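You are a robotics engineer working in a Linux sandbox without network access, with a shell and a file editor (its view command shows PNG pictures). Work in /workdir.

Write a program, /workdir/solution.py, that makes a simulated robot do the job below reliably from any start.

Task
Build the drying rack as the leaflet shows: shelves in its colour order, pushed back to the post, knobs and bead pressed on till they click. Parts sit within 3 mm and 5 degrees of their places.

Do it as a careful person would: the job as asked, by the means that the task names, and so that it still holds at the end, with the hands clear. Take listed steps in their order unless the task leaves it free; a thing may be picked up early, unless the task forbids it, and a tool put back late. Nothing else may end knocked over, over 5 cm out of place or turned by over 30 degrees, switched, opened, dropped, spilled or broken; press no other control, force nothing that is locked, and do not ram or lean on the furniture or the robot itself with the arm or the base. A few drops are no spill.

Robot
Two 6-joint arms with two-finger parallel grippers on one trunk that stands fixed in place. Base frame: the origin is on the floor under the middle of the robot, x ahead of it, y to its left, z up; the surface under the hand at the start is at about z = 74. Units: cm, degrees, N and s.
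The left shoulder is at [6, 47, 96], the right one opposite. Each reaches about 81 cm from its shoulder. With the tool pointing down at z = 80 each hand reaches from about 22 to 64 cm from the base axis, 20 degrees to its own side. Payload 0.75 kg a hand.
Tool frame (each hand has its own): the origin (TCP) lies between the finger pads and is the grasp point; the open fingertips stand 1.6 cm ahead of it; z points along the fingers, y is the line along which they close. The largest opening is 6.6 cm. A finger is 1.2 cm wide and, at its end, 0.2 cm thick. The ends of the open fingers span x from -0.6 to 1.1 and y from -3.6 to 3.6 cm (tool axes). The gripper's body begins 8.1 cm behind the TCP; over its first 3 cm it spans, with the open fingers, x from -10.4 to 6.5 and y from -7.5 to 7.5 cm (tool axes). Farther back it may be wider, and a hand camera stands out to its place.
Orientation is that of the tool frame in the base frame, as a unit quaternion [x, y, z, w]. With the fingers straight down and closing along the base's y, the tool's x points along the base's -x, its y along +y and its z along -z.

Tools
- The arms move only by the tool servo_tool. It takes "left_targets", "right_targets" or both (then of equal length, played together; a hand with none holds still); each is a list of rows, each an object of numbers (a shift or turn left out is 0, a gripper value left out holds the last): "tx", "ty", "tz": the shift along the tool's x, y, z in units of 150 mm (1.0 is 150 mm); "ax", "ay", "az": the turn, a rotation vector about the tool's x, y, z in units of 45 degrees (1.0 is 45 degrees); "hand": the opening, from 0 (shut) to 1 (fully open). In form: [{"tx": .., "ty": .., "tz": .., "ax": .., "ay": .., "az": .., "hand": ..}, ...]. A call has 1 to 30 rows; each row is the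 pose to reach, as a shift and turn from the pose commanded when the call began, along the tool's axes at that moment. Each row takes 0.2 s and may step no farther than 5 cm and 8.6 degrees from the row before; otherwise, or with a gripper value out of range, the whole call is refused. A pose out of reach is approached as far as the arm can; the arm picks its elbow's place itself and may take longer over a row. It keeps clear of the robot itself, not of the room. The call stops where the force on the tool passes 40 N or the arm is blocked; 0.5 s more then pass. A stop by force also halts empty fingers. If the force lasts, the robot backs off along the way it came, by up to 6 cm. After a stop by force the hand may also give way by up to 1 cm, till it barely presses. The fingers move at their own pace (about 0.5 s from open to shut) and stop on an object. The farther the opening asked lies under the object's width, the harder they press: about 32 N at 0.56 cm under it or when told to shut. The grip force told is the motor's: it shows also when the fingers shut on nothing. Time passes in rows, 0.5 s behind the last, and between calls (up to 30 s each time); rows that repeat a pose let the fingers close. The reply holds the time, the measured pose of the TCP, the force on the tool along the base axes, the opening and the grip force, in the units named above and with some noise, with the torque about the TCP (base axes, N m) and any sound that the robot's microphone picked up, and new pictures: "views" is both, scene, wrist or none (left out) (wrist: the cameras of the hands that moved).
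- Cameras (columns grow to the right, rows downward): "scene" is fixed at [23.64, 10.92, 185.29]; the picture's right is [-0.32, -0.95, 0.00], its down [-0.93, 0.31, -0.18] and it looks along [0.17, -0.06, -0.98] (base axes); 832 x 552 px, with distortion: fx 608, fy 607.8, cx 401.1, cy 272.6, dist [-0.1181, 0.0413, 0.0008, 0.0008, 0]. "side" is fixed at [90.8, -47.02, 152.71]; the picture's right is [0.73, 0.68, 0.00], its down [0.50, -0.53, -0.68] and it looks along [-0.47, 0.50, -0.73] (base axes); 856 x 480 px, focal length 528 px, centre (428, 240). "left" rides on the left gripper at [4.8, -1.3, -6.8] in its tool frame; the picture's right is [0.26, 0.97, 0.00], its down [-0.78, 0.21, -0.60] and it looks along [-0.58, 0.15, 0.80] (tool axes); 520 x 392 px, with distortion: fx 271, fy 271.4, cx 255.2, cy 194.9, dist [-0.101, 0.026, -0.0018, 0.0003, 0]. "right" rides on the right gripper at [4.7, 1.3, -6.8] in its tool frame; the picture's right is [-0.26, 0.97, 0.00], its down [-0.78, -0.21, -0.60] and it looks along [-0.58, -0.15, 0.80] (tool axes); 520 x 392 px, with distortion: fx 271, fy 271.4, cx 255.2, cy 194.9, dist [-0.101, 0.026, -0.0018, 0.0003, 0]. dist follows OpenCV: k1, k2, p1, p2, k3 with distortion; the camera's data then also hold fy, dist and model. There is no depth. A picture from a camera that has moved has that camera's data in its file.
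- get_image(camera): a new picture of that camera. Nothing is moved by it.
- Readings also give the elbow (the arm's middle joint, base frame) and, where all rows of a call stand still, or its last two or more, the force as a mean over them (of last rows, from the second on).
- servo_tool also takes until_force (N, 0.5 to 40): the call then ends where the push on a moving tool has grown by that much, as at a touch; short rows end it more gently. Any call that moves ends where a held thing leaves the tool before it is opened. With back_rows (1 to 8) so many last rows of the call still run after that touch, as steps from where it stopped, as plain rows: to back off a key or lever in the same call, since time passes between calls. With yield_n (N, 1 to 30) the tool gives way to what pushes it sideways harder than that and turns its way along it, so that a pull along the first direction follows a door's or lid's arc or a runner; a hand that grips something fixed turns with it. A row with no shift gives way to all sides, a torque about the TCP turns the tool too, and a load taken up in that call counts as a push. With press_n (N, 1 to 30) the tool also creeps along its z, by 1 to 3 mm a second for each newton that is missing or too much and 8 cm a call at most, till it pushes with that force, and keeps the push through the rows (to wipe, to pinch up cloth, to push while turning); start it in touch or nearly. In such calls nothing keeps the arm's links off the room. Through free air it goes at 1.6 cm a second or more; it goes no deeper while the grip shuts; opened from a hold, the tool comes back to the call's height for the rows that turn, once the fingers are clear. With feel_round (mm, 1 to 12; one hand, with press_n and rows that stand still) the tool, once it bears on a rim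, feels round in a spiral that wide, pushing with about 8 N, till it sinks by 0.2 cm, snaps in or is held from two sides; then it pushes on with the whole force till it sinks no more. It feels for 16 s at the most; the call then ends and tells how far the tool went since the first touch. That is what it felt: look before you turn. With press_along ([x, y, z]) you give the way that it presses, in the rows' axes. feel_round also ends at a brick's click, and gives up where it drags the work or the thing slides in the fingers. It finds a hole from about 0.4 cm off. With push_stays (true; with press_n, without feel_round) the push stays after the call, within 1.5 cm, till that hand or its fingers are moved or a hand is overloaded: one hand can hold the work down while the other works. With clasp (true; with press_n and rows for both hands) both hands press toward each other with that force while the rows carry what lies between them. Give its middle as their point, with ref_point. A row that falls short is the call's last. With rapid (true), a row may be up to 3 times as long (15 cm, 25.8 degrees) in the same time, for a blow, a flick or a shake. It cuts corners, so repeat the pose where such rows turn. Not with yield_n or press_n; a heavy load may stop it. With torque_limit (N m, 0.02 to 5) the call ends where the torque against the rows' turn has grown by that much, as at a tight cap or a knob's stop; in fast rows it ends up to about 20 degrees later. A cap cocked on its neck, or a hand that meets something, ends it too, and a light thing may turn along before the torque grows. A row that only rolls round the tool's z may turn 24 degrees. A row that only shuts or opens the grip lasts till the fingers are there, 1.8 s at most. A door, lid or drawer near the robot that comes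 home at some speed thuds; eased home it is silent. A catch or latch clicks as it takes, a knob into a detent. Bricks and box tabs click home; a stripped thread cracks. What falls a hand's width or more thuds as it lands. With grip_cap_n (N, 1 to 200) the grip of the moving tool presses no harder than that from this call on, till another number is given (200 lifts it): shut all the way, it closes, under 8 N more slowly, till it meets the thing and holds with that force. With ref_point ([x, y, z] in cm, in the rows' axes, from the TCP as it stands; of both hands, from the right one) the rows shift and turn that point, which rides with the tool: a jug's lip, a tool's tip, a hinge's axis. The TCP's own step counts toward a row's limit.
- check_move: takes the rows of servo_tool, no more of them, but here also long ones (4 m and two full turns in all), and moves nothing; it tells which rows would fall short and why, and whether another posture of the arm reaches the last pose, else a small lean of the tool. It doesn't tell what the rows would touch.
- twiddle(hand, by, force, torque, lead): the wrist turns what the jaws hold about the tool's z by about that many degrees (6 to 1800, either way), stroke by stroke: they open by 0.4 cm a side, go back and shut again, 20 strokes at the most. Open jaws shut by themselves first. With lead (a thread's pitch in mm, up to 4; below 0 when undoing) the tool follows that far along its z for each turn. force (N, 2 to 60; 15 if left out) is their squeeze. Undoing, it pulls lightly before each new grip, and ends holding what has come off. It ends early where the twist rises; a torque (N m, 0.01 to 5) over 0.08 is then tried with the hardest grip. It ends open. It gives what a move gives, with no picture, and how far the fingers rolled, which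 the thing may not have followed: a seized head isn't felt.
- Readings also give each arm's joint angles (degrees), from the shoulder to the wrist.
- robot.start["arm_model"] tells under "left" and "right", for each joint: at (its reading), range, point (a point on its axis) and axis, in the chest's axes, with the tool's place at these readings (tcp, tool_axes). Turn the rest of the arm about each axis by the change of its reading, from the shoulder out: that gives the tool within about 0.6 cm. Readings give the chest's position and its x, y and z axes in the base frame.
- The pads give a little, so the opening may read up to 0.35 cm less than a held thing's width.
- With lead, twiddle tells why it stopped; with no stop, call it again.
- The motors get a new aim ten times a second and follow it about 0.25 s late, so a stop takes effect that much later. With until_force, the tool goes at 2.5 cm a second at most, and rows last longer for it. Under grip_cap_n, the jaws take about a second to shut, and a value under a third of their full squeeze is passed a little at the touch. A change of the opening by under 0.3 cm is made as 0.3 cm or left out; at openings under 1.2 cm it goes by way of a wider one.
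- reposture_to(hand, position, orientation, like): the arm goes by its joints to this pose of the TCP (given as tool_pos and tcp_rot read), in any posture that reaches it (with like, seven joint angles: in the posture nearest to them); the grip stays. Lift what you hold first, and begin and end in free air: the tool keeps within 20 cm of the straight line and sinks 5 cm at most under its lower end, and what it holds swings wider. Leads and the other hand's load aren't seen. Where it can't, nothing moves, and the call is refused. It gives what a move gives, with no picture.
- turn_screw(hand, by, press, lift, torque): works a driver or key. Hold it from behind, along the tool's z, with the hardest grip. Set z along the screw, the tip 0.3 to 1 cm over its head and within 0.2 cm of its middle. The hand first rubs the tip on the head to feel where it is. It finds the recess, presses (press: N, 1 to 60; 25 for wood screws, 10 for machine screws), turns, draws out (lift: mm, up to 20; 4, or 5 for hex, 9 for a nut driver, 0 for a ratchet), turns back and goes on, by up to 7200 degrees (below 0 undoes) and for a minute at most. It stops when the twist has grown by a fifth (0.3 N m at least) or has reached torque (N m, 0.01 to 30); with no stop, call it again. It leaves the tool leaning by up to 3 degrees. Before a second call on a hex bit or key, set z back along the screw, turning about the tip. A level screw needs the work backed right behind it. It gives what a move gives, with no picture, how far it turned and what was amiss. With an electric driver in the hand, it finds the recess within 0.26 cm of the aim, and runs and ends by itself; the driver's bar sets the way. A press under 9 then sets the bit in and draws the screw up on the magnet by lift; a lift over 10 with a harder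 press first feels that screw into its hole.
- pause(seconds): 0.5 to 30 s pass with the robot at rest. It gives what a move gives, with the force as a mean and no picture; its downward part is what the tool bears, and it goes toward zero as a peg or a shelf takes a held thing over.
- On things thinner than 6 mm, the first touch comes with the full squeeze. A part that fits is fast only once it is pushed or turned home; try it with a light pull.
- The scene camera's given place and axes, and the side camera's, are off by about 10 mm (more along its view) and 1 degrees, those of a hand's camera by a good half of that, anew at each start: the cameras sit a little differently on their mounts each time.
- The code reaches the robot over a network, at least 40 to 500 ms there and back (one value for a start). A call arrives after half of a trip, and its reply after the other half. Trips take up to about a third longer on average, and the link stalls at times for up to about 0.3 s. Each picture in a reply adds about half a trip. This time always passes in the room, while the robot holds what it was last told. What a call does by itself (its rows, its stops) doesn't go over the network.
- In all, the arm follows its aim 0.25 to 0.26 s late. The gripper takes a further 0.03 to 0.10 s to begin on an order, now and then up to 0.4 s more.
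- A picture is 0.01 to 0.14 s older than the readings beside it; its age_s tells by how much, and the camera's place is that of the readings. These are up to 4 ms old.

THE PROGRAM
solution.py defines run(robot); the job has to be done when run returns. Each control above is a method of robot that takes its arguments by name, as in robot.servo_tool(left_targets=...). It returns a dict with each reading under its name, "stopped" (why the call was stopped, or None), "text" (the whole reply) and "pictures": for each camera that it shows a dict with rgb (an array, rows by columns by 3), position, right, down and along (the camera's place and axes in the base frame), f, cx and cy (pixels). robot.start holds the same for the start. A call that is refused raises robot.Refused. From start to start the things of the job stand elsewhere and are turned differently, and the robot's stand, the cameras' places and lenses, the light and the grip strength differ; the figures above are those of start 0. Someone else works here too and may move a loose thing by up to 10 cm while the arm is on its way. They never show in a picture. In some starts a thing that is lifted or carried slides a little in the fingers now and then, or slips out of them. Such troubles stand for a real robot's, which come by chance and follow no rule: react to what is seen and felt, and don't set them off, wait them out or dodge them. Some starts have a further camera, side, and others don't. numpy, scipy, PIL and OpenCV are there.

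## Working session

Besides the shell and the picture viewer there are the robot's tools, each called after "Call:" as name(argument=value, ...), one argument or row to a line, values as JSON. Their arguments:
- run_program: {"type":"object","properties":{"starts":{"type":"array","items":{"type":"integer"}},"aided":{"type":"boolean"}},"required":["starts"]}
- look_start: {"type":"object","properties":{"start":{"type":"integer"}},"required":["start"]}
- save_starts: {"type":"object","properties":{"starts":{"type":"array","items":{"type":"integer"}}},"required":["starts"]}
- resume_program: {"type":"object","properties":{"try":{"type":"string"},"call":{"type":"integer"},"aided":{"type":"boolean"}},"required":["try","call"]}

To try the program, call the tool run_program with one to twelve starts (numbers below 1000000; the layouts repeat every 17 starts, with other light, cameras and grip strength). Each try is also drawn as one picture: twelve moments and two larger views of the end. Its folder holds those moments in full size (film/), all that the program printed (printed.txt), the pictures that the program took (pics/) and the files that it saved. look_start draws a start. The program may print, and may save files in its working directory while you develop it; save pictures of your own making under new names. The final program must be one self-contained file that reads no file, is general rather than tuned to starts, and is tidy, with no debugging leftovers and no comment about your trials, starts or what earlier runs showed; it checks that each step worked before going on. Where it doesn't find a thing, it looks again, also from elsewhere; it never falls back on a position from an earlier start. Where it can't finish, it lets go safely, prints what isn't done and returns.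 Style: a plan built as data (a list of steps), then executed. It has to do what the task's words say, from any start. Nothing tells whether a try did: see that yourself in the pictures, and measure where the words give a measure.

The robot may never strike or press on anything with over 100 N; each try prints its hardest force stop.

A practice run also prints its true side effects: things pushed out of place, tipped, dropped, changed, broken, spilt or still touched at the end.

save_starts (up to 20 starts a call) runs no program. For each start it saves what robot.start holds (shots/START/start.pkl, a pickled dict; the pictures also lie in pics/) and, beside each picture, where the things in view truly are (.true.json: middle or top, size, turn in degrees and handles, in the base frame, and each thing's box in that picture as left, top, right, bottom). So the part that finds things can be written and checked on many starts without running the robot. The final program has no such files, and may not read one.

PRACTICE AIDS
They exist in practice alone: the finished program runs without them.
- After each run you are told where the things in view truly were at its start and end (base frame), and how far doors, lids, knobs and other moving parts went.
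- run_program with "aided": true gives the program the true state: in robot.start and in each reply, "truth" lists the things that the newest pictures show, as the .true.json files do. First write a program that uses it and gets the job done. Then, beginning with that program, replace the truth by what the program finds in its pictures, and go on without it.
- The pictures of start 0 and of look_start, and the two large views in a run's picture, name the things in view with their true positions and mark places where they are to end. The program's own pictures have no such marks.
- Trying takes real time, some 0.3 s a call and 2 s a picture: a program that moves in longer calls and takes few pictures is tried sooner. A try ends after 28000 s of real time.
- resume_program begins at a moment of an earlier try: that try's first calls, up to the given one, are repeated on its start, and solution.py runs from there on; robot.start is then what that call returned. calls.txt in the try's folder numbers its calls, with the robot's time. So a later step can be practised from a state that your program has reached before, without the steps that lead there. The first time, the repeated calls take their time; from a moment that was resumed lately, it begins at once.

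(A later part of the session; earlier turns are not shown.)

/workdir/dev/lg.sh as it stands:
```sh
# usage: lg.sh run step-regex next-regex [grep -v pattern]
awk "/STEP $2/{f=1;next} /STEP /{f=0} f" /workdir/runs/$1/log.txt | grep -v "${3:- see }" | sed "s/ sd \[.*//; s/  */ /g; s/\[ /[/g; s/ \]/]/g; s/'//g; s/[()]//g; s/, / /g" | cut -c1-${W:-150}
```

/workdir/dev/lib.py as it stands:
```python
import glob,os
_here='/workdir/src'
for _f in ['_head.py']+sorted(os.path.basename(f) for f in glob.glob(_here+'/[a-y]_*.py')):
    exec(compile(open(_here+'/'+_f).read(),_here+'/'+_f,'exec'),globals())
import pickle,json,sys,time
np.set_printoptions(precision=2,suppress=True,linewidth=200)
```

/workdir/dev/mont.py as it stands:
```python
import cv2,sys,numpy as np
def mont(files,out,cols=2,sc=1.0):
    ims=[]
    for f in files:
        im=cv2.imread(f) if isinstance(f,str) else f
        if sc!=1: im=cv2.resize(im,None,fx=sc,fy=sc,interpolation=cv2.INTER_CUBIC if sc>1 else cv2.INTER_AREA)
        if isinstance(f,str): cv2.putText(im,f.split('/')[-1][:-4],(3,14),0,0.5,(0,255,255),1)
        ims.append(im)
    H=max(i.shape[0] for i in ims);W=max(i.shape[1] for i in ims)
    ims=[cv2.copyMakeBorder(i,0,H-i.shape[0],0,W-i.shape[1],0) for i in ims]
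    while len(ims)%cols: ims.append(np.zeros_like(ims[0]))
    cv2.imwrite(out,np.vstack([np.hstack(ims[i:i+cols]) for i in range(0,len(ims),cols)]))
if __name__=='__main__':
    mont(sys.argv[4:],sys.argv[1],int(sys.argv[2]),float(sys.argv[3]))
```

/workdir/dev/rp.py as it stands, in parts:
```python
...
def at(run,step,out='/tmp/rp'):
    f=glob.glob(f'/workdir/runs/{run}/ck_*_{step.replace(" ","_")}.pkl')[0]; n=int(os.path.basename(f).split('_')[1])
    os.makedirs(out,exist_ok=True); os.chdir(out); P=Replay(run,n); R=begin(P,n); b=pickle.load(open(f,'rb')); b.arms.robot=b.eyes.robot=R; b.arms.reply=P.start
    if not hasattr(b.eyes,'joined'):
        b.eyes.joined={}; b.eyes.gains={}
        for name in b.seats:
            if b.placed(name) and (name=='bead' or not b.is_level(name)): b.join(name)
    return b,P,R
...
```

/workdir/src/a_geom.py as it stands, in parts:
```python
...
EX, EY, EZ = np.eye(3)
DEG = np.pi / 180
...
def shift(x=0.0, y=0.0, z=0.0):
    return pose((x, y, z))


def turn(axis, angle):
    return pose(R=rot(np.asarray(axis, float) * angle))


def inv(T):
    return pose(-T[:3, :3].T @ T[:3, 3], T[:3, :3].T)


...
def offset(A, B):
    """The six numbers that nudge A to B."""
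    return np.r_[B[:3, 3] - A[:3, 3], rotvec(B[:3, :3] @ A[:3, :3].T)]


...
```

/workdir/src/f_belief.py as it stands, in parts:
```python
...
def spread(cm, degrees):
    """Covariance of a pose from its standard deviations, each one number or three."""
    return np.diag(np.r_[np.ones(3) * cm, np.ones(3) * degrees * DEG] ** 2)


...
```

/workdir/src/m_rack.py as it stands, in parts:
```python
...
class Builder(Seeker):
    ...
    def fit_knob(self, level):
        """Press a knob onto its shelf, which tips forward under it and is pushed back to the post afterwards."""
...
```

```bash
cd /workdir; W=125 bash dev/lg.sh 045_start109 "red knob" | head -90
```

```text
 925 1343.0 note fits [0.92 0.89 0.88 0.88 0.7 0.89 0.89 0.78 0.77 0.69 0.66 0.67 0.67 0.59 0.67 0.69 0.73 0.76 0.78]
 925 1343.0 hole red knob 0.99 slant 0.93
 925 1343.0 note lie 0 lead 0.18 slant 0.93
 925 1343.0 note choice red knob right cost 0.2 grip 2 stops 2
 930 1352.6 miss take [0.08 -0. 0.04]
 931 1353.7 note grip red knob 2.00 for 2.10 force 33.2
 937 1365.1 nose 2.84 [0.02 -0.19 0.] [0.53 -0.88 0.06] [-6.7 -11.4 -2.1] lean 0.07
 937 1365.1 note peck red knob 1.0 [0. 0.] mouth [-0. 0.03 -0.01]
 940 1368.8 nose 1.62 [0.13 0.17 -0.] [-0.43 -0.8 -0.28] [1.6 1.7 3.6] lean 0.05
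 941 1372.0 nose -0.02 [0.09 -0.1 0.] [-0.42 -0.34 -0.01] [1.2 2.6 3.4] lean 0.05
 943 1372.0 nose 0.16 [0.1 0.15 -0.] [-2.81 -0.41 0.86] [1.2 2.6 3.4] lean 0.03
 944 1374.4 press 2 sunk 0.33 right [-0.14 -0.08 -0.33 -0.15 0.15 0.03] [3.6 6.2 10.1]
 945 1375.9 press 4 sunk 0.34 right [-0.12 0.08 -0.02 0.32 0.13 0.19] [-1.2 3.1 11.6]
 946 1377.4 press 6 sunk 0.37 right [-0.11 0.06 -0.03 0.26 -0.12 0.16] [-4.8 -3.4 12.3]
 947 1379.0 press 8 sunk 0.62 right [-0.01 0.04 -0.26 0.31 -0.35 0.13] [1.3 6.6 15.7]
 948 1380.5 press 10 sunk 0.84 right [-0.05 -0.03 -0.22 0.37 -0.1  0.01] [1.7 7.0 17.4]
 949 1382.0 press 12 sunk 0.92 right [-0.07 -0.01 -0.09 0.48 -0.08 0.01] [-0.9 5.1 20.1]
 950 1383.5 press 14 sunk 1.26 right [-0.07 -0.05 -0.34 0.5  -0.2  0.08] [0.6 5.4 18.8]
 955 1388.9 seat red knob [-0.17 0.03 -0.16 0.51 0.14 -0.01]
 957 1388.9 seat red shelf [-0. -0.26 -0.04 0. -0.02 1.23]
 963 1398.4 miss poke [0. 0.11 0.02]
 964 1400.1 press 2 sunk 0.61 right [-0.18 -0.18 -0.61 -0.62 0.56 -0.09] [-2.0 -3.5 1.0]
 965 1401.6 ! servo_tool None {heard: thud}
 965 1401.6 press 4 sunk 1.73 right [-0.15 -0.04 -1.11 -1.05 0.69 0.02] [-1.6 -3.4 0.9]
 966 1403.3 press 6 sunk 3.41 right [-0.56 -0.36 -1.67 -0.43 0.24 -0.07] [7.3 13.5 -0.4]
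 970 1409.3 seat red shelf [0. -0.24 -0.04 0.09 -0.11 1.19]
 970 1409.3 TROUBLE the red knob has not clicked
 978 1422.5 spot scene red knob [0.95 0.19 0.1] [44.8 20. 75.5] 
 980 1427.7 note fits [0.65 0.67 0.64 0.64 0.67 0.67 0.56 0.84 0.77 0.5 0.78 0.82 0.8 0.78 0.51 0.75 0.83 0.87 0.88]
 980 1427.7 hole red knob 0.72 slant 0.12
 980 1427.7 note lie 18 lead 0.06 slant 0.12
 982 1431.4 note fits [0.82 0.77 0.78 0.83 0.86 0.83 0.8 0.9 0.72 0.66 0.72 0.75 0.73 0.73 0.68 0.65 0.89 0.93 0.94]
 982 1431.4 hole red knob 0.19 slant 0.93
 982 1431.4 note lie 18 lead 0.25 slant 0.93
 982 1431.4 note choice red knob left cost 2.1 grip 12 stops 3
 988 1444.9 miss take [0.12 -0.08 -0.03]
 990 1447.2 note grip red knob 1.98 for 2.10 force 33.2
1000 1462.8 note choice red knob right cost 2.0 grip 8 stops 2
1006 1476.1 miss take [0.02 -0.2 0.01]
1008 1478.4 note grip red knob 1.98 for 2.10 force 33.0
1014 1490.8 nose 3.04 [0.01 0.06 -0.] [0.1 -0.92 0.32] [-1.1 -3.7 0.5] lean 0.05
1014 1490.8 note peck red knob 1.0 [0. 0.] mouth [0.01 0.01 -0.02]
1017 1494.4 nose 1.52 [0.21 0.07 -0.] [-0.34 -0.69 -0.38] [-0.4 3.1 3.0] lean 0.06
1018 1497.6 nose 0.60 [-0.15 -0.14 0.] [0.14 0.24 0.09] [0.4 1.2 3.2] lean 0.06
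1020 1497.6 nose 0.59 [-0.06 -0.04 0.] [0.13 0.41 0.93] [0.4 1.2 3.2] lean 0.05
1021 1499.9 press 2 sunk 0.64 right [-0.23 -0.28 -0.63 -0.78 0.51 -0.36] [-4.0 -13.1 0.6]
1022 1501.5 press 4 sunk 1.13 right [-0.19 0.14 -0.49 0.2  0.09 0.07] [-2.0 -0.2 5.8]
1023 1503.0 press 6 sunk 1.91 right [-0.27 0.17 -0.77 0.35 0.19 0.3] [-3.0 -1.7 6.4]
1024 1504.5 press 8 sunk 2.03 right [-0.27 0.2  -0.13 0.22 -0.17 0.49] [-3.3 2.7 12.8]
1025 1506.0 ! servo_tool None {heard: snap}
1025 1506.0 press 10 sunk 2.20 right [-0.26 0.2  -0.17 0.41 -0.31 0.54] [-3.5 8.0 18.8]
1030 1511.4 seat red knob [0.01 0.02 -0.02 0.62 -0.1 0.01]
1032 1511.4 seat red shelf [0.01 -0.63 -0.06 0.13 0.04 -1.61]
1039 1522.8 miss poke [-0.16 0.18 -0.09]
1042 1526.3 seat red shelf [0.02 0.31 -0.05 0.05 -0.22 -1.39]
```

```bash
cd /workdir; W=165 bash dev/lg.sh 045_start116 "bead" | head -90
```

```text
 225 356.6 note choice bead right cost 0.7 grip 6 stops 2
 230 366.7 miss take [-0.02 0.09 0.03]
 231 367.8 note grip bead 2.05 for 2.20 force 29.5
 237 375.1 nose 3.50 [-0.08 0.09 0.] [0.75 0.42 0.77] [3.4 1.2 -2.3] lean 0.22
 240 378.4 nose 1.76 [0.16 -0.3 -0.] [-0.9 -0.46 0.08] [-6.2 -5.4 -1.6] lean 0.20
 243 381.9 nose 1.60 [-0.02 0.01 0.] [-0.18 -0.03 -0.09] [-6.6 -4.8 -2.3] lean 0.20
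 250 395.5 miss poke [0.06 -0.06 0.28]
 250 395.5 note peck bead 1.0 [0. 0.08] mouth [-0.01 0.02 0.01]
 252 398.6 nose 1.59 [0.01 0.08 0.] [0.24 -0.09 0.06] [-6.8 -5.2 -2.4] lean -0.12
 253 400.9 nose 0.27 [-0.02 0.01 0.] [-0.18 0.36 0.11] [-6.6 -5.8 -1.1] lean -0.12
 254 400.9 nose 0.09 [-0.02 -0. -0.] [-0.44 0.44 0.2] [-6.6 -5.8 -1.1] lean -0.26
 255 402.7 press 2 sunk 0.07 right [0.14 0.03 0.18 0.01 -0.15 -0.13] [-4.2 -5.8 0.1] left [-0.09 0.03 0.01 0.21 0.52 0.15] [-4.9 7.7 -2.7]
 256 404.2 press 4 sunk 0.04 right [0.05 -0.05 0.06 0.05 -0.3  0.09] [6.4 1.2 0.4] left [0.06 -0.05 -0.11 -0.13 -0.63 0.18] [14.6 -1.2 -2.0]
 260 409.3 seat bead [0.01 -0. 0.14 -0.78 0.54 0.3]
 263 413.0 seat rod [-0.05 0.02 -0.03 0.26 0.45 -0.16]
 270 422.5 miss poke [0.09 -0.07 0.25]
 277 431.6 miss poke [-0.09 0.13 -0.01]
 278 433.1 press 2 sunk 0.04 right [0.04 0.03 0.03 0.09 -0.07 -0.11] [-4.0 -4.5 -1.6] left [0.09 0.02 -0.  -0.04 -0.2  0.3] [2.3 2.3 -1.1]
 279 434.6 press 4 sunk 0.12 right [0.13 0.03 0.13 0.16 -0.42 -0.09] [-1.0 -6.2 -2.7] left [0.03 0.07 -0.18 0.17 -0.05 0.29] [12.8 0.7 -2.2]
 280 436.0 press 6 sunk 0.12 right [-0.01 -0.01 -0.05 0.14 -0.64 0.07] [5.4 -3.2 0.2] left [-0.11 0.1  0.  0.36 0.18 -0.24] [-3.1 9.9 -1.7]
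 281 437.5 press 8 sunk 0.27 right [0.04 0.14 0.19 0.21 -0.64 -0.25] [-2.3 -4.6 -4.9] left [-0.16 -0.01 -0.65 0.25 0.07 0.02] [-2.7 6.9 0.0]
 282 439.0 press 10 sunk 0.58 right [-0.  0.31 0.06 0.8  -1.33 -0.61] [5.4 -2.0 1.1] left [-0.66 -0.63 -0.21 0.07 0.63 -1.04] [-8.6 14.2 -1.4]
 283 440.5 press 12 sunk 0.92 right [-0.02 0.4  -0.14 -0.72 1.3  0.76] [-11.5 -16.4 -1.9] left [-0.53 -0.39 -0.22 0.  0.52 -1.26] [-2.9 12.7 -0.2]
 284 441.9 press 14 sunk 1.16 right [0.22 0.18 -0.1  -0.53 0.89 0.58] [-13.1 -20.3 -0.7] left [-0.4  -0.25 -0.02 0.19 0.64 -1.14] [-8.1 21.1 -1.3]
 285 443.5 press 16 sunk 1.37 right [0.28 0.14 -0.09 -1.  0.71 0.58] [-13.3 -22.8 -0.5] left [-0.19 -0.09 -0.27 0.38 0.49 -0.7] [15.8 10.0 -5.9]
 286 445.0 press 18 sunk 1.53 right [0.25 0.09 -0.25 -0.91 1.22 0.56] [-15.9 -26.3 -2.1] left [0.04 -0.04 0.06 0.53 0.03 -0.44] [0.0 21.8 -3.3]
 292 454.0 seat rod [-0.51 -0.03 -0.02 0.27 0.65 -0.1]
 292 454.0 TROUBLE the bead has not clicked
 300 469.6 spot scene bead [0.98 0.0] [49.2 -19.6 75.1] 
 305 483.0 spot side bead [0.36 0.0 0.0] [32.4 -35.2 75.7] 
 310 491.9 spot scene bead [0.47 0.0 0.0] [49.2 -19.6 75.1] 
 314 503.8 spot side bead [0.0 0.0 -0.13] [65.8 20.8 75.1] 
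 316 507.7 spot left bead [0.0 0.0 0.0] [38.6 17. 75.7] 
 318 512.9 spot right bead [0.01 0.0 0.0] [55. -9. 75.1] 
 320 515.4 spot left bead [0.0 0.0 0.0] [64.8 19.8 75.1] 
 322 519.5 spot right bead [0.0 0.0 0.0] [32. -22. 75.1] 
 324 522.8 spot left bead [0.0 0.0 0.0] [38.2 17.8 75.7] 
 326 527.0 spot right bead [0.0 0.0 0.0] [33.8 -24. 75.7] 
 328 530.0 spot left bead [0.0 0.0 0.0] [37.6 11.6 75.7] 
 330 533.9 spot right bead [0.0 0.0 0.0] [58.2 -61. 75.1] 
 337 544.9 miss poke [-0.01 -0.17 -0.32]
 340 548.5 seat rod [-0.25 -0.03 -0.11 0.27 -0.16 -0.2]
 346 556.9 miss poke [-0.04 -0.03 -0.15]
 352 566.3 miss poke [-0.03 0.13 -0.]
 353 567.8 press 2 sunk -0.01 right [0.02 -0.01 0.01 -0.22 -0.14 0.02] [-5.6 -4.8 -2.8] left [0.  -0.08 0.02 -0.11 -0.22 -0.23] [0.5 2.3 0.0]
 354 569.3 press 4 sunk 0.01 right [0.08 -0.01 0.1  0.16 -0.16 -0.13] [-3.0 -4.0 -3.3] left [-0.05 -0.08 -0.  0.08 0.17 0.] [0.1 6.1 1.5]
 355 570.8 press 6 sunk -0.00 right [0.05 -0.03 0.06 -0.02 -0.09 -0.21] [4.8 -2.6 -0.6] left [-0.1  -0.09 0.01 0.16 0.23 -0.05] [0.8 7.6 -3.4]
 356 572.3 press 8 sunk 0.02 right [0.04 0.01 0.06 -0.16 -0.23 -0.] [-3.6 -10.6 -3.4] left [-0.18 -0.06 -0.01 0.08 0.04 -0.4] [3.5 7.5 -2.8]
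 357 573.8 press 10 sunk 0.15 right [0.01 0.13 0.14 0.03 -0.45 0.29] [-4.9 -11.0 -3.1] left [-0.04 -0.02 -0.28 0.16 0.05 -0.02] [18.4 2.6 -1.5]
 358 575.2 press 12 sunk 0.14 right [0.17 -0.08 0.14 -0.04 -0.74 -0.54] [1.4 -11.0 0.6] left [0.08 -0.11 0.15 -0.03 -0.24 -0.41] [-2.6 18.5 0.2]
 359 576.7 press 14 sunk 0.14 right [-0.06 0.03 -0.15 0.16 -0.66 -0.42] [0.9 -11.7 -0.6] left [0.03 -0.1  0.16 -0.14 -0.19 -0.53] [8.3 14.0 1.9]
 360 578.3 ! servo_tool None {heard: snap}
 360 578.3 press 16 sunk 0.25 right [-0.02 0.12 -0.01 -0.01 -0.5  -0.29] [-13.8 -22.0 -0.4] left [-0.34 0.09 -0.27 0.31 0.92 -0.93] [20.0 8.5 -1.2]
 366 587.4 seat rod [-0.38 0.01 -0.1 0.26 -0.18 -0.45]
 372 595.8 miss poke [-0. -0.06 0.19]
 375 599.4 seat rod [-0.18 0.01 -0.11 0.28 -0.16 -0.53]
 381 608.0 miss poke [-0.08 0.06 -0.4]
 384 611.6 seat rod [-0.18 0.01 -0.11 0.27 -0.46 -0.54]
 390 620.1 miss poke [-0.04 0.01 -0.2]
 393 623.7 seat rod [0.16 -0.02 -0.12 0.29 -0.29 -0.42]
```

```bash
cd /workdir; W=125 bash dev/lg.sh 045_start109 "red knob" XXX | sed -n 12,50p; ls runs/045_start109/ov | grep -E "^9[3-6]"; python dev/mont.py v/m.jpg 2 0.7 runs/045_start109/ov/942_*.jpg runs/045_start109/ov/943_*.jpg runs/045_start109/ov/954_*.jpg runs/045_start109/ov/955_*.jpg
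```

```text
 936 1365.1 see right red shelf sup 0.76 n 625 far 13 sur 2 [-0.01 -0.03 0.07 -0.48 0.12 0.11]
 936 1365.1 see right red knob sup 0.87 n 67 far 9 sur 2 [0.01 -0.01 0.1 -0.46 0.5 0.27]
 936 1365.1 see right mouth sup 0.89 n 52 far 13 sur 1 [0. -0.05 0.01 0.15 0.04 -0.05]
 937 1365.1 see left base sup 0.64 n 291 far 36 sur 0 [0.06 0.05 -0.04 -0.01 0.02 0.07]
 937 1365.1 see left red shelf sup 0.64 n 250 far 32 sur 0 [-0.02 -0.01 -0.01 0.08 -0.28 -0.15]
 937 1365.1 see left red knob sup 0.85 n 16 far 26 sur 1 [-0.01 0.01 0.01 0.1 0.02 -0.1]
 937 1365.1 see left mouth sup 0.76 n 68 far 28 sur 2 [0.01 0. -0.03 -0.1 -0.13 -0.01]
 937 1365.1 nose 2.84 [0.02 -0.19 0.] [0.53 -0.88 0.06] [-6.7 -11.4 -2.1] lean 0.07
 937 1365.1 note peck red knob 1.0 [0. 0.] mouth [-0. 0.03 -0.01]
 939 1368.8 see right red shelf sup 0.73 n 673 far 12 sur 2 [0.02 -0.01 -0.02 0.52 0.22 0.04]
 939 1368.8 see right red knob sup 0.85 n 67 far 9 sur 1 [0.01 -0.01 0.08 -0.37 0.55 0.29]
 940 1368.8 see left red shelf sup 0.64 n 210 far 32 sur 0 [-0.01 -0.01 -0.01 0.24 -0.12 -0.08]
 940 1368.8 see left red knob sup 0.44 n 17 far 27 sur 14 [0.1 -0.15 -0.04 0.31 -0.02 -0.44]
 940 1368.8 nose 1.62 [0.13 0.17 -0.] [-0.43 -0.8 -0.28] [1.6 1.7 3.6] lean 0.05
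 941 1372.0 nose -0.02 [0.09 -0.1 0.] [-0.42 -0.34 -0.01] [1.2 2.6 3.4] lean 0.05
 942 1372.0 see right red shelf sup 0.54 n 632 far 10 sur 6 [-0.1 0.2 -0. 0.44 0.23 0.1]
 942 1372.0 see right red knob sup 0.79 n 66 far 9 sur 2 [0.01 -0.01 0.06 -0.09 0.5 0.24]
 943 1372.0 see left red shelf sup 0.51 n 120 far 30 sur 19 [-0.02 0.05 -0.06 -0.98 -1.42 -0.14]
 943 1372.0 see left red knob sup 0.83 n 13 far 28 sur 11 [-0.09 -0.01 -0.01 0.12 0.06 -0.14]
 943 1372.0 nose 0.16 [0.1 0.15 -0.] [-2.81 -0.41 0.86] [1.2 2.6 3.4] lean 0.03
 944 1374.4 press 2 sunk 0.33 right [-0.14 -0.08 -0.33 -0.15 0.15 0.03] [3.6 6.2 10.1]
 945 1375.9 press 4 sunk 0.34 right [-0.12 0.08 -0.02 0.32 0.13 0.19] [-1.2 3.1 11.6]
 946 1377.4 press 6 sunk 0.37 right [-0.11 0.06 -0.03 0.26 -0.12 0.16] [-4.8 -3.4 12.3]
 947 1379.0 press 8 sunk 0.62 right [-0.01 0.04 -0.26 0.31 -0.35 0.13] [1.3 6.6 15.7]
 948 1380.5 press 10 sunk 0.84 right [-0.05 -0.03 -0.22 0.37 -0.1  0.01] [1.7 7.0 17.4]
 949 1382.0 press 12 sunk 0.92 right [-0.07 -0.01 -0.09 0.48 -0.08 0.01] [-0.9 5.1 20.1]
 950 1383.5 press 14 sunk 1.26 right [-0.07 -0.05 -0.34 0.5  -0.2  0.08] [0.6 5.4 18.8]
 954 1388.9 see right red shelf sup 0.72 n 609 far 12 sur 22 [0.09 0.07 0.09 -0.99 0.25 -1.32]
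 954 1388.9 see right red knob sup 0.39 n 79 far 11 sur 71 [0.53 -0.08 0.07 0.45 1.65 0.53]
 955 1388.9 see left red shelf sup 0.65 n 176 far 31 sur 16 [-0.11 -0.04 0.03 0.23 0.24 -0.31]
 955 1388.9 see left red knob sup 0.56 n 21 far 28 sur 24 [0.37 -0.08 0.27 -0.17 -0.37 -0.27]
 955 1388.9 seat red knob [-0.17 0.03 -0.16 0.51 0.14 -0.01]
 956 1388.9 see right base sup 0.73 n 212 far 14 sur 3 [-0.05 -0.04 -0.03 0.09 -0.26 -0.08]
 956 1388.9 see right red shelf sup 0.72 n 620 far 12 sur 0 [-0.01 -0.01 0.07 -0.19 0.03 -0.4]
 957 1388.9 see left base sup 0.68 n 253 far 36 sur 2 [-0.03 -0. -0.02 -0.12 0.1 0.]
 957 1388.9 see left red shelf sup 0.66 n 185 far 31 sur 3 [-0.06 -0.04 0.02 -0.04 -0.14 -0.2]
 957 1388.9 seat red shelf [-0. -0.26 -0.04 0. -0.02 1.23]
 959 1392.3 see right red knob sup 0.57 n 78 far 12 sur 140 [-0.45 0.52 -1.98 -4.98 -1.15 -0.05]
 963 1398.4 miss poke [0. 0.11 0.02]
933_right.jpg
936_right.jpg
937_left.jpg
939_right.jpg
940_left.jpg
942_right.jpg
943_left.jpg
954_right.jpg
955_left.jpg
956_right.jpg
957_left.jpg
959_right.jpg
```

View /workdir/v/m.jpg

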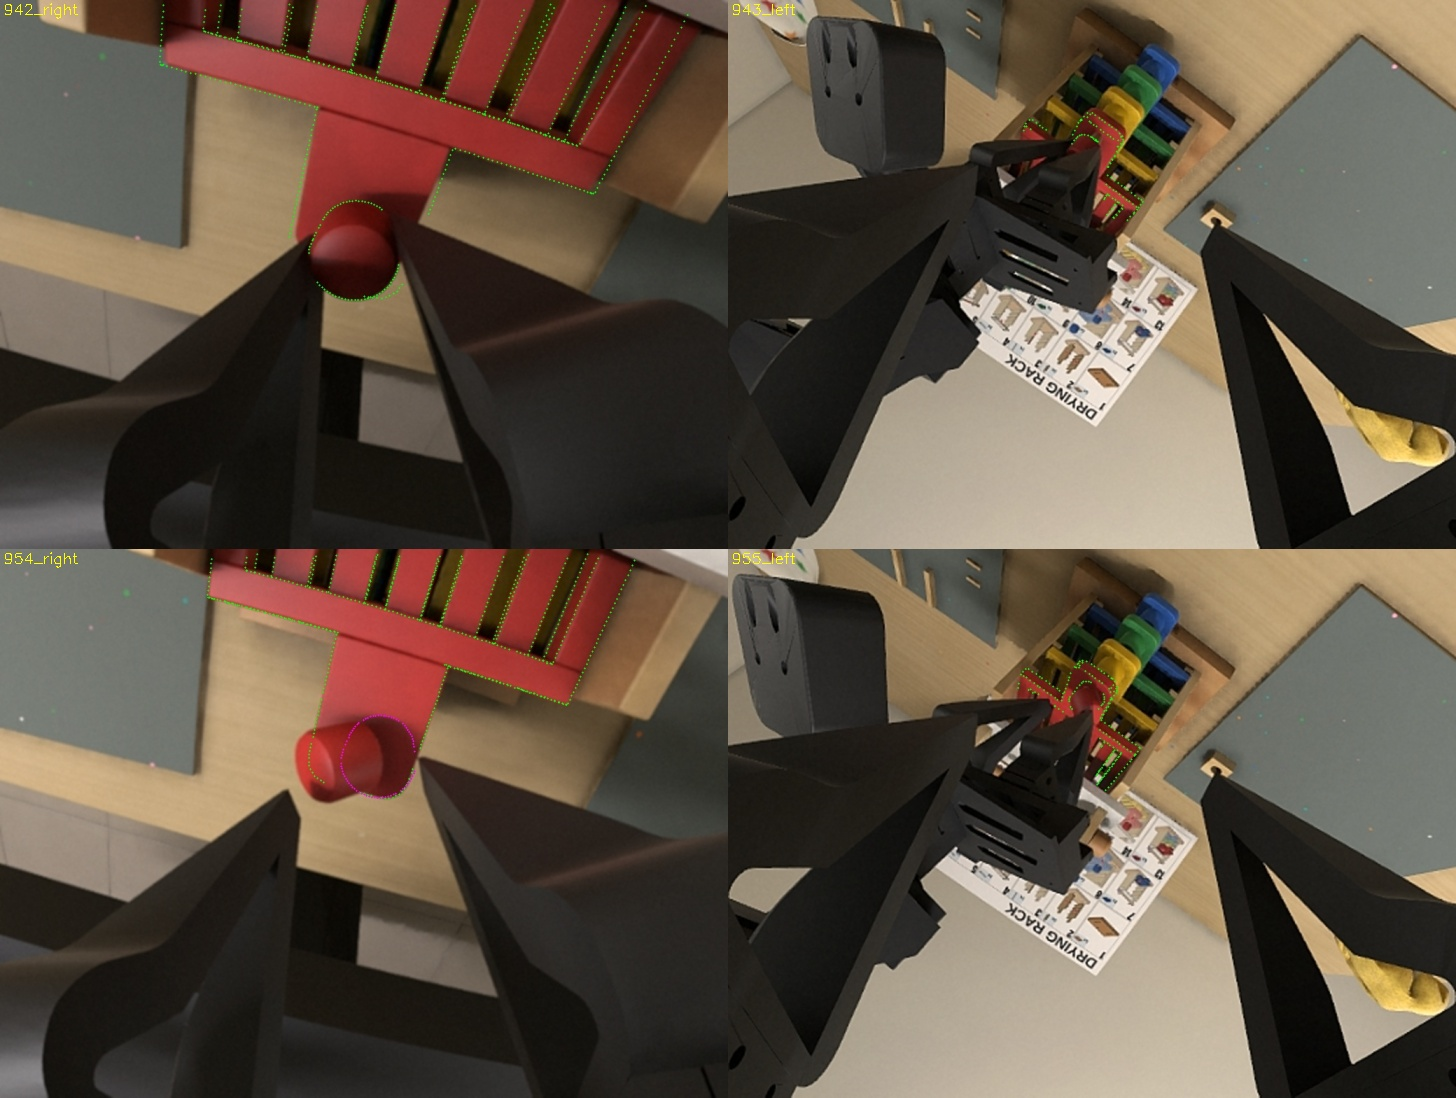

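```bash
cd /workdir; sed -n '/^def fit_shape/,/^def find_mount/p' src/d_view.py; grep -n "def " src/d_view.py src/a_geom.py; sed -n 1,45p src/e_parts.py
```

```text
def fit_shape(view, shape, prior, cov, screens=(), tries=5):
    """The pose of a shape in the camera's frame that fits the picture best, near a prior pose."""
    points, tangents, _ = visible_edges(view, shape, prior, screens)
    if len(points) < 12:
        return None
    weight = np.linalg.inv(cov)
    starts = search_poses(view, points, tangents, prior, cov, tries)
    found = [refine(view, points, tangents, T, prior, weight, (2.5, 1.6, 1.0)) for T in starts]
    best = max(found, key=lambda m: m.support - 0.004 * m.cost)
    points, tangents, _ = visible_edges(view, shape, best.pose, screens, 3.0)
    if len(points) < 12:
        return None
    return refine(view, points, tangents, best.pose, prior, weight, (1.2, 0.8, 0.8))


def search_poses(view, points, tangents, prior, cov, keep):
    """A random search, ever narrower, for poses whose edges lie on the picture's."""
    rng = np.random.default_rng(1)
    pick = np.linspace(0, len(points) - 1, min(len(points), 130)).astype(int)
    P, tangents = apply(prior, points[pick]), tangents[pick] @ prior[:3, :3].T
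    uv, normal, J, _ = view.lines(P, tangents, prior[:3, 3])
    root = np.linalg.cholesky(cov)
    _, spread, modes = np.linalg.svd(np.einsum("ni,nij->nj", normal, J) @ root / np.sqrt(len(P)), full_matrices=False)
    if spread[0] < 1.2:
        return [prior]
    modes = root @ modes.T
    bins = np.round(np.arctan2(normal[:, 1], normal[:, 0]) / np.pi * view.BINS).astype(int) % view.BINS
    J = (J @ modes).reshape(-1, 6).astype(np.float32)

    def score(z, blur):
        at = uv + (z.astype(np.float32) @ J.T).reshape(len(z), -1, 2)
        u, v = np.clip(np.round(at), 0, view.size - 1).astype(int).transpose(2, 0, 1)
        return view.edge_map(blur)[bins, v, u].mean(1) - 0.004 * (z * z).sum(1)

    def best_apart(z, value, count, apart):
        chosen = []
        for i in np.argsort(-value)[:400]:
            if len(chosen) < count and all(norm((z[i] - c) * spread) > apart for c in chosen):
                chosen.append(z[i])
        return np.array(chosen)

    count = int(np.clip(60 * np.prod(np.maximum(spread / 2.5, 1)), 300, 9000))
    z = rng.normal(size=(count, 6)) * np.where(spread > 1, 1.3, 0)
    for blur, count, step in ((4, 4 * keep, 2.2), (2, 2 * keep, 1.0)) if spread[0] > 4 else ((2, 2 * keep, 1.0),):
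        z = best_apart(z, score(z, blur), count, blur * 0.8)
        for _ in range(3):
            near = z[:, None] + rng.normal(size=(len(z), 30, 6)) * np.minimum(step / spread, 0.6)
            near[:, 0] = z
            z = near[np.arange(len(z)), score(near.reshape(-1, 6), blur).reshape(len(z), -1).argmax(1)]
    return [prior] + [nudge(prior, modes @ c) for c in best_apart(z, score(z, 2), keep, 1.5)]


def find_mount(hand, shots):
src/d_view.py:4:def camera_pose(picture):
src/d_view.py:10:def sample(image, uv):
src/d_view.py:23:    def __init__(self, picture, gains=1.0):
src/d_view.py:38:    def project(self, P):
src/d_view.py:48:    def rays(self, uv):
src/d_view.py:57:    def shows(self, P, border=3):
src/d_view.py:61:    def lines(self, P, tangents, pivot):
src/d_view.py:70:    def edge_map(self, blur):
src/d_view.py:86:    def crossings(self, uv, normal, reach):
src/d_view.py:107:def visible_edges(view, shape, T, screens, spacing=4.0, limit=600):
src/d_view.py:140:def refine(view, points, tangents, T, prior, weight, widths):
src/d_view.py:158:def fit_shape(view, shape, prior, cov, screens=(), tries=5):
src/d_view.py:173:def search_poses(view, points, tangents, prior, cov, keep):
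src/d_view.py:187:    def score(z, blur):
src/d_view.py:192:    def best_apart(z, value, count, apart):
src/d_view.py:210:def find_mount(hand, shots):
src/d_view.py:227:    def worth(m):
src/a_geom.py:8:def unit(v):
src/a_geom.py:13:def norm(v):
src/a_geom.py:17:def wrap(a):
src/a_geom.py:21:def skew(v):
src/a_geom.py:25:def rot(w):
src/a_geom.py:30:def rotvec(R):
src/a_geom.py:34:def about(axis, angle):
src/a_geom.py:42:def pose(p=(0, 0, 0), R=np.eye(3)):
src/a_geom.py:48:def shift(x=0.0, y=0.0, z=0.0):
src/a_geom.py:52:def turn(axis, angle):
src/a_geom.py:56:def inv(T):
src/a_geom.py:60:def apply(T, points):
src/a_geom.py:64:def moved(T, d):
src/a_geom.py:69:def frame(p, z, y):
src/a_geom.py:76:def flat(x, y, z, yaw):
src/a_geom.py:80:def yaw_of(T):
src/a_geom.py:84:def heading(angle):
src/a_geom.py:88:def gap(A, B):
src/a_geom.py:93:def blend(A, B, t):
src/a_geom.py:99:def nudge(T, d):
src/a_geom.py:104:def offset(A, B):
src/a_geom.py:120:def shoulder(hand):
src/a_geom.py:124:def chain(hand, q):
src/a_geom.py:139:def forward(hand, q):
src/a_geom.py:143:def jacobian(hand, q):
src/a_geom.py:149:def solve(hand, T):
src/a_geom.py:163:def inverse(hand, T, near):
src/a_geom.py:172:def joints_of(reply, hand):
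src/a_geom.py:179:def tool_of(reply, hand):
# ------------------------------------------------------------------ the kit
# The rack's frame is that of its base: x to the right, y to the back, z up from the base's top.

TABLE = 74.0
BOARD, BOARD_HALF = 0.6, (15.0, 16.5)
BASE = (8.8, 7.6, 2.0)
SLOT_X, SLOT_Y, POST_Y = 6.1, -0.8, 5.63
TENON, PANEL_TOP, EAR_HOLE, EAR_TOP = 1.6, 15.0, 18.2, 19.9
PLATE = 0.43
RAILS = [1.28 + 3.5 * level for level in range(4)]
POST = (0.595, 15.0)
POST_DEPTH = 1.8
ROD_HEAD, ROD_LENGTH, ROD_TIP = 1.7, 14.7, 1.0
SHELF_HALF, SHELF_HIGH, TONGUE_END, PEG_Y, PEG_TOP = 5.75, 0.82, -10.32, -8.84, 1.77
KNOB = (1.05, 0.9)
BEAD = (1.1, 1.0)


@dataclass
class Grip:
    """The tool's pose in a thing's frame, the width between the fingers, and how much it is disliked."""
    tool: np.ndarray
    width: float
    cost: float


@dataclass
class Kind:
    """What is known of a sort of thing: turns are the ways in which it is like itself, rests those in which it can lie."""
    shape: Shape
    boxes: Boxes
    grips: list = ()
    turns: list = (np.eye(4),)
    rests: list = (np.eye(4),)


def grips(point, across, way, width, tilts, cost=0.0, flips=(1, -1)):
    """Pinches whose fingertips reach a point along a way, tilted about the line between them."""
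    found = []
    for tilt in tilts:
        tip = np.array(point, float) - np.multiply(way, 0.49 * abs(math.sin(tilt * DEG)))
        for flip in flips:
            tool = frame(tip, rot(np.multiply(across, tilt * DEG)) @ way, np.multiply(across, flip))
            found.append(Grip(tool @ shift(-0.38, 0, -TIP), width, cost + (tilt / 45) ** 2))
    return found
```

```bash
cd /workdir/dev; sed -n 1,75p ../src/f_belief.py; cat > t91.py <<'E'
from rp import *
import lib,sys
from lib import *
b,P,R=at('045_start109','red knob')
orig=lib.fit_shape
def fs(view,shape,prior,cov,screens=(),tries=5):
    m=orig(view,shape,prior,cov,screens,tries)
    if R.n in(942,943) and m is not None and len(m.points)>100:
        print(R.n,'fit',np.sqrt(np.diag(cov))*U,'sup %.2f'%m.support,len(m.points),offset(np.eye(4),inv(prior)@m.pose)*U)
        for a in (3,6,9,12):
            T=prior@shift(y=-4)@turn(EX,a*DEG)@shift(y=4)
            k=orig(view,shape,T,spread(0.15,1.5),screens)
            print('   tip',a,'sup %.2f'%k.support,len(k.points),offset(np.eye(4),inv(prior)@k.pose)*U)
    return m
lib.fit_shape=fs
class Stop(Exception): pass
def press(*a,**k): raise Stop
b.press=press
try: b.fit_knob(3)
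except Stop: pass
E
python t91.py; grep -n "def panel" -A22 ../src/e_parts.py
```

```text
# ------------------------------------------------------------ what is where


def spread(cm, degrees):
    """Covariance of a pose from its standard deviations, each one number or three."""
    return np.diag(np.r_[np.ones(3) * cm, np.ones(3) * degrees * DEG] ** 2)


def twice(R):
    return np.kron(np.eye(2), R)


def lever(arm):
    """How the nudge of a frame shows at a point that rides with it, so far from its origin."""
    L = np.eye(6)
    L[:3, 3:] = -skew(arm)
    return L


class Belief:
    """A Kalman filter over the errors of both arms and the poses of cameras and things.

    Each camera and thing is a frame whose pose is kept relative to its parent: the room (None),
    a hand or another thing.
    """

    JOINT_ERRORS = np.array([1.0, 1.3, 1.5, 1.8, 2.0, 1.8, 0.4]) * DEG
    BUILD_ERRORS = np.r_[[0.1] * 3, [0.3 * DEG] * 2, [0.2] * 3]
    DRIFT = np.r_[[0.06] * 3, [0.17 * DEG] * 3]

    def __init__(self):
        self.cov = np.zeros((0, 0))
        self.slots, self.local, self.parent, self.errors, self.joints, self.seen_from = {}, {}, {}, {}, {}, {}
        for hand in SIDE:
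            sigma = np.r_[self.JOINT_ERRORS, self.BUILD_ERRORS, self.DRIFT]
            self.errors[hand] = np.zeros(len(sigma))
            self.reserve(hand, np.diag(sigma ** 2))

    def reserve(self, name, cov):
        if name not in self.slots:
            self.slots[name] = slice(len(self.cov), len(self.cov) + len(cov))
            self.cov = np.pad(self.cov, (0, len(cov)))
        slot = self.slots[name]
        self.cov[slot], self.cov[:, slot] = 0, 0
        self.cov[slot, slot] = cov

    def put(self, name, T, cov, parent=None):
        self.reserve(name, cov)
        self.local[name], self.parent[name] = T, parent
        self.seen_from[name] = {}

    def loosen(self, name, cov):
        """Allow for the thing having moved; cov is along its parent's axes."""
        self.cov[self.slots[name], self.slots[name]] += cov

    def fade(self, slot, kept, cov):
        """Let passing errors, whose covariance in the long run is cov, keep only a share of what they were."""
        self.cov[slot] *= kept
        self.cov[:, slot] *= kept
        self.cov[slot, slot] += cov * (1 - kept * kept)

    def arm_moved(self, hand, q):
        """Take new joint readings; what the model of the errors leaves out fades with the way gone."""
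        if hand in self.joints:
            kept = math.exp(-(norm((q - self.joints[hand]) * [1.5, 1.5, 1, 0.6, 0.8, 0.5]) / 0.9))
            stop = self.slots[hand].stop
            self.errors[hand][-6:] *= kept
            self.fade(slice(stop - 6, stop), kept, np.diag(self.DRIFT ** 2))
        self.joints[hand] = q

    def likeness(self, name, camera, cov):
        """The frame in which a camera sees a thing: a little off, by cov, and much alike from one place."""
        key, eye = name + " to the " + camera, self.pose(camera, name)[:3, 3]
        places = self.seen_from.setdefault(name, {})
        if camera not in places:
942 fit [0.08 0.11 0.1  0.82 0.62 0.63] sup 0.54 632 [-0.05 -0.2   0.1   0.49 -0.12 -0.01]
   tip 3 sup 0.51 633 [-0.05 -0.19  0.31  2.34 -1.41  0.  ]
   tip 6 sup 0.47 623 [-0.04 -0.17  0.5   4.98 -1.28  0.02]
   tip 9 sup 0.72 595 [-0.05 -0.15  1.14 13.4  -0.31 -0.03]
   tip 12 sup 0.74 593 [-0.06 -0.16  1.19 14.12 -0.21 -0.03]
942 fit [0.29 0.87 0.46 2.96 1.11 0.83] sup 0.55 621 [-0.05 -0.2   0.14  1.06 -0.02 -0.  ]
   tip 3 sup 0.51 633 [-0.05 -0.19  0.31  2.34 -1.41  0.  ]
   tip 6 sup 0.47 623 [-0.04 -0.17  0.5   4.98 -1.28  0.02]
   tip 9 sup 0.72 595 [-0.05 -0.15  1.14 13.4  -0.31 -0.03]
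   tip 12 sup 0.74 593 [-0.06 -0.16  1.19 14.12 -0.21 -0.03]
943 fit [0.07 0.08 0.1  0.69 0.63 0.58] sup 0.51 120 [-0.01 -0.03  0.07  1.63 -0.26 -0.52]
   tip 3 sup 0.54 115 [ 0.01 -0.04  0.28  3.27 -0.78 -0.57]
   tip 6 sup 0.56 114 [-0.02 -0.02  0.42  4.41 -0.79 -0.36]
   tip 9 sup 0.66 121 [ 0.   -0.06  1.03 11.58 -0.04 -0.23]
   tip 12 sup 0.66 125 [-0.03 -0.05  1.13 12.44  0.    0.03]
943 fit [0.3  0.31 0.92 2.51 1.87 0.78] sup 0.53 117 [-0.01 -0.02  0.22  2.9  -0.45 -0.37]
   tip 3 sup 0.54 115 [ 0.01 -0.04  0.28  3.27 -0.78 -0.57]
   tip 6 sup 0.56 114 [-0.02 -0.02  0.42  4.41 -0.79 -0.36]
   tip 9 sup 0.66 121 [ 0.   -0.06  1.03 11.58 -0.04 -0.23]
   tip 12 sup 0.66 125 [-0.03 -0.05  1.13 12.44  0.    0.03]
65:def panel_kind(inward):
66-    """A side panel whose rails lie toward +x (inward 1) or -x."""
67-    t, face = PLATE, inward * (PLATE + 0.8)
68-    ear = Solid([(a * (t - c), b * (1.6 - c), z) for a in (-1, 1) for b in (-1, 1)
69-                 for c, z in ((0, PANEL_TOP), (0, EAR_TOP - 0.2), (0.18, EAR_TOP))])
70-    rails = [Solid([(x, y, top - down) for x in (inward * t, face)
71-                    for y, down in ((-5.5, 0.7), (-5.5, 0.3), (-4.85, 0), (5.5, 0), (5.5, 0.7))]) for top in RAILS]
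72-    plate, tenon = (-t, t, -5.5, 5.5, 0, PANEL_TOP), (-t, t, -2.98, 2.98, -TENON, 0)
73-    foot = Solid([(a * (t - c), b * (2.98 - c), z) for a in (-1, 1) for b in (-1, 1)
74-                  for c, z in ((0, 0), (0, 0.2 - TENON), (0.18, -TENON))])
75-    shape = Shape([box(*plate), foot, ear] + rails, rims=[((x, 0, EAR_HOLE), EX, 0.58) for x in (-t, t)])
76-    boxes = Boxes.of(plate, tenon, (-t, t, -1.6, 1.6, PANEL_TOP, EAR_TOP),
77-                     *[(inward * t, face, -5.5, 5.5, top - 0.7, top) for top in RAILS])
78-    pinches = grips((0, 0, EAR_HOLE - 1.9), EX, -EZ, 2 * t, range(-50, 51, 10))
79-    for grip in pinches:
80-        foot_in_view = -0.1 < grip.tool[2, 0] < 0.4
81-        grip.cost += 0.0 if foot_in_view else 0.8
82-    return Kind(shape, boxes, pinches, rests=[shift(z=t) @ turn(EY, -inward * 90 * DEG)])
83-
84-
85-def post_kind():
86-    r, length = POST
87-    pinches = [g for deep, cost in ((2.4, 0.0), (1.2, 0.5))
```

```bash
cd /workdir; W=135 bash dev/lg.sh 045_start117 "bead" XXX | head -28;  W=135 bash dev/lg.sh 045_start116 "check3" | head -40; W=135 bash dev/lg.sh 045_start117 "yoke" | head -30; W=135 bash dev/lg.sh 045_start103 "blue shelf" | head -30
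```

```text
 275 484.4 note choice bead right cost 0.7 grip 6 stops 2
 277 489.8 see right bead sup 0.87 n 70 far 14 sur 0 [-0.03 -0.06 -0.02 0.03 0.04 -0.59]
 283 498.7 miss take [0.03 -0.01 0.16]
 284 500.0 note grip bead 2.65 for 2.20 force 33.0
 286 503.2 TROUBLE the bead is not between the fingers as it should be
 291 513.6 see scene base sup 0.60 n 547 far 99 sur 2 [-0.05 -0.02 0.02 -0.11 0.25 -0.14]
 291 513.6 see scene left board sup 0.79 n 353 far 95 sur 5 [-0.06 0.03 0.03 0.01 0.06 0.13]
 291 513.6 see scene right board sup 0.79 n 221 far 125 sur 1 [0.02 -0.04 0. -0.01 0.13 -0.2]
 291 513.6 see scene blue shelf sup 0.76 n 506 far 103 sur 1 [-0.01 0.02 0.05 -0.16 0.07 0.07]
 291 513.6 see scene green shelf sup 0.78 n 379 far 134 sur 0 [0. -0.01 -0. 0.06 -0.01 -0.03]
 291 513.6 see scene yellow shelf sup 0.70 n 609 far 99 sur 2 [-0. 0.07 0.11 -0.19 0.08 0.11]
 291 513.6 see scene red shelf sup 0.73 n 173 far 126 sur 0 [0.01 -0.01 -0.01 0.15 0.08 -0.1]
 294 518.3 spot scene bead [0.84 0.0 0.0] [44.6 -20.8 75.7] 
 296 523.9 see right right board sup 0.90 n 144 far 17 sur 2 [-0.06 0. 0.04 -0.21 -0.15 0.13]
 296 523.9 note fits [0.65 0.65 0.63 0.63 0.61 0.62 0.65 0.93 0.91 0.87 0.51 0.84 0.88 0.89 0.88 0.83 0.38 0.85 0.9]
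 296 523.9 hole bead 1.01 slant 0.10
 296 523.9 see right bead sup 0.90 n 61 far 15 sur 0 [-0.01 0.01 -0.03 -0.01 0.01 -0.01]
 296 523.9 note lie 7 lead 0.04 slant 0.10
 298 528.0 see right right board sup 0.91 n 123 far 22 sur 0 [0.01 -0.03 0. 0.2 0.06 -0.13]
 298 528.0 note fits [0.77 0.76 0.82 0.82 0.76 0.63 0.69 0.87 0.86 0.8 0.55 0.52 0.56 0.68 0.65 0.54 0.51 0.53 0.75]
 298 528.0 hole bead 1.02 slant 0.80
 298 528.0 see right bead sup 0.81 n 68 far 16 sur 2 [-0.1 0.12 -0.09 0.66 0.52 0.34]
 298 528.0 note lie 7 lead 0.23 slant 0.80
 298 528.0 note choice bead right cost 0.7 grip 6 stops 2
 300 532.3 see right bead sup 0.90 n 69 far 14 sur 3 [-0.01 0. 0.06 1.11 -0.57 2.05]
 303 537.4 miss take [-0.04 -0.1 -0.1]
 305 540.0 note grip bead 2.05 for 2.20 force 33.0
 307 542.1 see right bead sup 0.81 n 65 far 9 sur 14 [0.02 -0.01 -0.01 1.71 -0.47 0.51]
 730 1095.5 seat blue shelf [0.01 0.02 -0.05 -0.12 -0.28 1.06]
 732 1095.5 seat green shelf [-0.02 0.03 -0.05 -0.09 0.28 1.2]
 734 1095.5 seat yellow shelf [-0.01 0.24 -0.02 0.19 -0.02 -0.6]
 736 1095.5 seat rod [-0.07 -0.02 -0.08 0.32 -0.13 0.1]
 742 1107.9 miss take [0.27 0.17 0.38]
 744 1110.8 TROUBLE the fingers did not get down to the yellow shelf
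 752 1118.3 seat blue shelf [0.03 0.03 -0.06 -0.1 -0.73 0.98]
 754 1118.3 seat green shelf [-0. 0.03 -0.06 -0.18 -0.02 1.14]
 756 1118.3 seat yellow shelf [0.01 0.23 -0.04 0.01 -0.01 -0.89]
 758 1118.3 seat rod [-0.04 -0.02 -0.08 0.3 -0.1 0.2]
 765 1132.1 miss take [0.06 0.01 0.27]
 766 1133.7 note grip yellow shelf 3.30 for 3.38 force 28.9
 778 1148.1 seat blue shelf [0.05 0.02 -0.06 -0.14 -0.74 0.93]
 780 1148.1 seat green shelf [0.02 0.02 -0.06 -0.22 -0.32 1.02]
 782 1148.1 seat yellow shelf [0.03 -0. -0.04 -0.1 0.01 -0.44]
 784 1148.1 seat rod [-0.01 -0.01 -0.08 0.29 -0.07 0.26]
 158 299.3 note choice yoke right cost 0.7 grip 5 stops 2
 164 312.1 miss take [-0.09 -0.05 -0.23]
 165 313.9 note grip yoke 5.10 for 5.20 force 33.1
 170 329.7 ! servo_tool stopped in row 18 right hand: the held thing left the tool; the commanded pose is now the measured one {}
 170 329.7 TROUBLE the move was hindered: stopped in row 18 right hand: the held thing left the tool; the commanded pose is now the mea
 181 349.2 spot scene yoke [0.28 0.12] [46.09 0.84 98.81] 
 183 354.0 note choice yoke right cost 1.6 grip 5 stops 2
 188 364.1 miss take [0.06 -0.03 0.05]
 189 366.0 note grip yoke 5.10 for 5.20 force 33.5
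 195 375.5 nose 7.72 [0.09 -0.15 -0.] [0.26 -0.17 0.21] [-10.8 -10.1 -4.7] lean 0.00
 195 375.5 note peck yoke 4.9 [0. 0.] mouth [-0.01 0.03 0.04]
 198 379.6 nose 5.60 [0.08 -0.03 -0.] [-0.31 -0.28 0.12] [9.1 8.3 2.4] lean 0.00
 199 382.8 nose 3.64 [0.01 -0.07 -0.] [-0.28 -0.41 -0.16] [11.6 11.3 1.3] lean 0.00
 201 382.8 nose 3.66 [0.02 -0.1 -0.] [-0.12 -0.29 -0.03] [11.6 11.3 1.3] lean 0.00
 202 386.4 nose 2.72 [0.07 -0.02 -0.] [-0.17 -0.2 -0.19] [3.3 2.9 1.9] lean 0.00
 204 386.4 nose 2.72 [0.05 -0.05 -0.] [-0.13 -0.1 -0.06] [3.3 2.9 1.9] lean 0.00
 205 390.3 nose 0.05 [-0.01 -0. 0.] [0.08 0.29 -0.01] [-0.2 0.5 3.2] lean 0.00
 207 390.3 nose 0.05 [0.04 -0.04 -0.] [0.2 0.11 0.07] [-0.2 0.5 3.2] lean 0.00
 211 395.5 seat yoke [0.01 -0.01 0.06 0.3 -0.2 0.03]
 364 521.3 note choice blue shelf left cost 0.1 grip 2 stops 3
 369 531.8 miss take [-0.06 0.09 0.03]
 370 532.8 note grip blue shelf 3.30 for 3.38 force 31.7
 380 548.4 note choice blue shelf left cost 0.3 grip 30 stops 2
 385 554.8 miss take [-0.01 0.07 -0.03]
 386 556.3 note grip blue shelf 3.30 for 3.38 force 31.4
 387 558.4 ! servo_tool stopped in row 6 left hand: the held thing left the tool; the commanded pose is now the measured one {}
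 387 558.4 TROUBLE the move was hindered: stopped in row 6 left hand: the held thing left the tool; the commanded pose is now the measu
 398 574.7 spot scene blue shelf [0.85 0.59 0.44] [29.78 23.81 74.36] 
 400 578.8 note choice blue shelf left cost 0.3 grip 30 stops 2
 406 588.5 miss take [-0.01 0.04 -0.04]
 407 589.5 note grip blue shelf 3.30 for 3.38 force 31.3
 413 603.6 nose 14.58 [-0.38 0. 8.09] [-3.75 0.97 0.51] [-2.4 8.0 0.3] lean 0.00
 416 605.9 nose 12.76 [-0.14 0. 1.55] [0.44 -0.17 0.38] [-0.1 -1.6 2.6] lean 0.00
 416 605.9 note peck blue shelf 11.4 [0. 0.08] mouth [0.03 -0.04 -0.01]
 419 608.6 nose 12.01 [-0.23 0. 0.19] [0.45 0.05 0.32] [-3.3 8.2 1.6] lean 0.00
 422 611.5 nose 11.85 [0.08 0. 0.33] [0.45 -0.31 -0.07] [-1.9 5.6 1.1] lean 0.00
 425 614.3 nose 11.91 [0.03 0. 0.08] [0.09 -0.18 -0.43] [-2.6 5.9 -0.2] lean 0.00
 426 617.2 nose 10.12 [0.01 0. 0.23] [-0.22 -1.17 -0.79] [-3.4 6.4 0.4] lean 0.00
 428 617.2 nose 10.08 [0. 0. 0.26] [0.06 -1.2 -0.81] [-3.4 6.4 0.4] lean 0.00
 429 620.0 nose 7.54 [-0.06 0. -0.02] [-0.14 0.06 -0.08] [-4.8 8.7 1.0] lean 0.00
 431 620.0 nose 7.51 [-0.07 0. -0.02] [0.02 0. -0.03] [-4.8 8.7 1.0] lean 0.00
 432 622.9 nose 4.03 [0.08 0. -0.17] [-0.38 -0.05 0.22] [-5.1 10.4 2.2] lean 0.00
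 434 622.9 nose 3.97 [0.07 0. -0.12] [-0.16 -0.03 0.32] [-5.1 10.4 2.2] lean 0.00
 435 626.3 nose 1.00 [0.01 0. -0.19] [-0.49 0.04 0.2] [-3.7 6.4 2.0] lean 0.00
 437 626.3 nose 0.95 [-0.1 0. -0.09] [-0.23 -0.26 -0.06] [-3.7 6.4 2.0] lean 0.00
 438 628.8 nose 0.01 [-0.02 0. 0.3] [-0.57 -1.4 -0.96] [1.9 -3.2 2.3] lean 0.00
 440 628.8 nose -0.05 [-0.07 0. 0.29] [-0.46 -1.59 -0.67] [1.9 -3.2 2.3] lean 0.00
 444 632.4 seat blue shelf [0.03 -0. -0.03 0.29 -0.3 -0.66]
```

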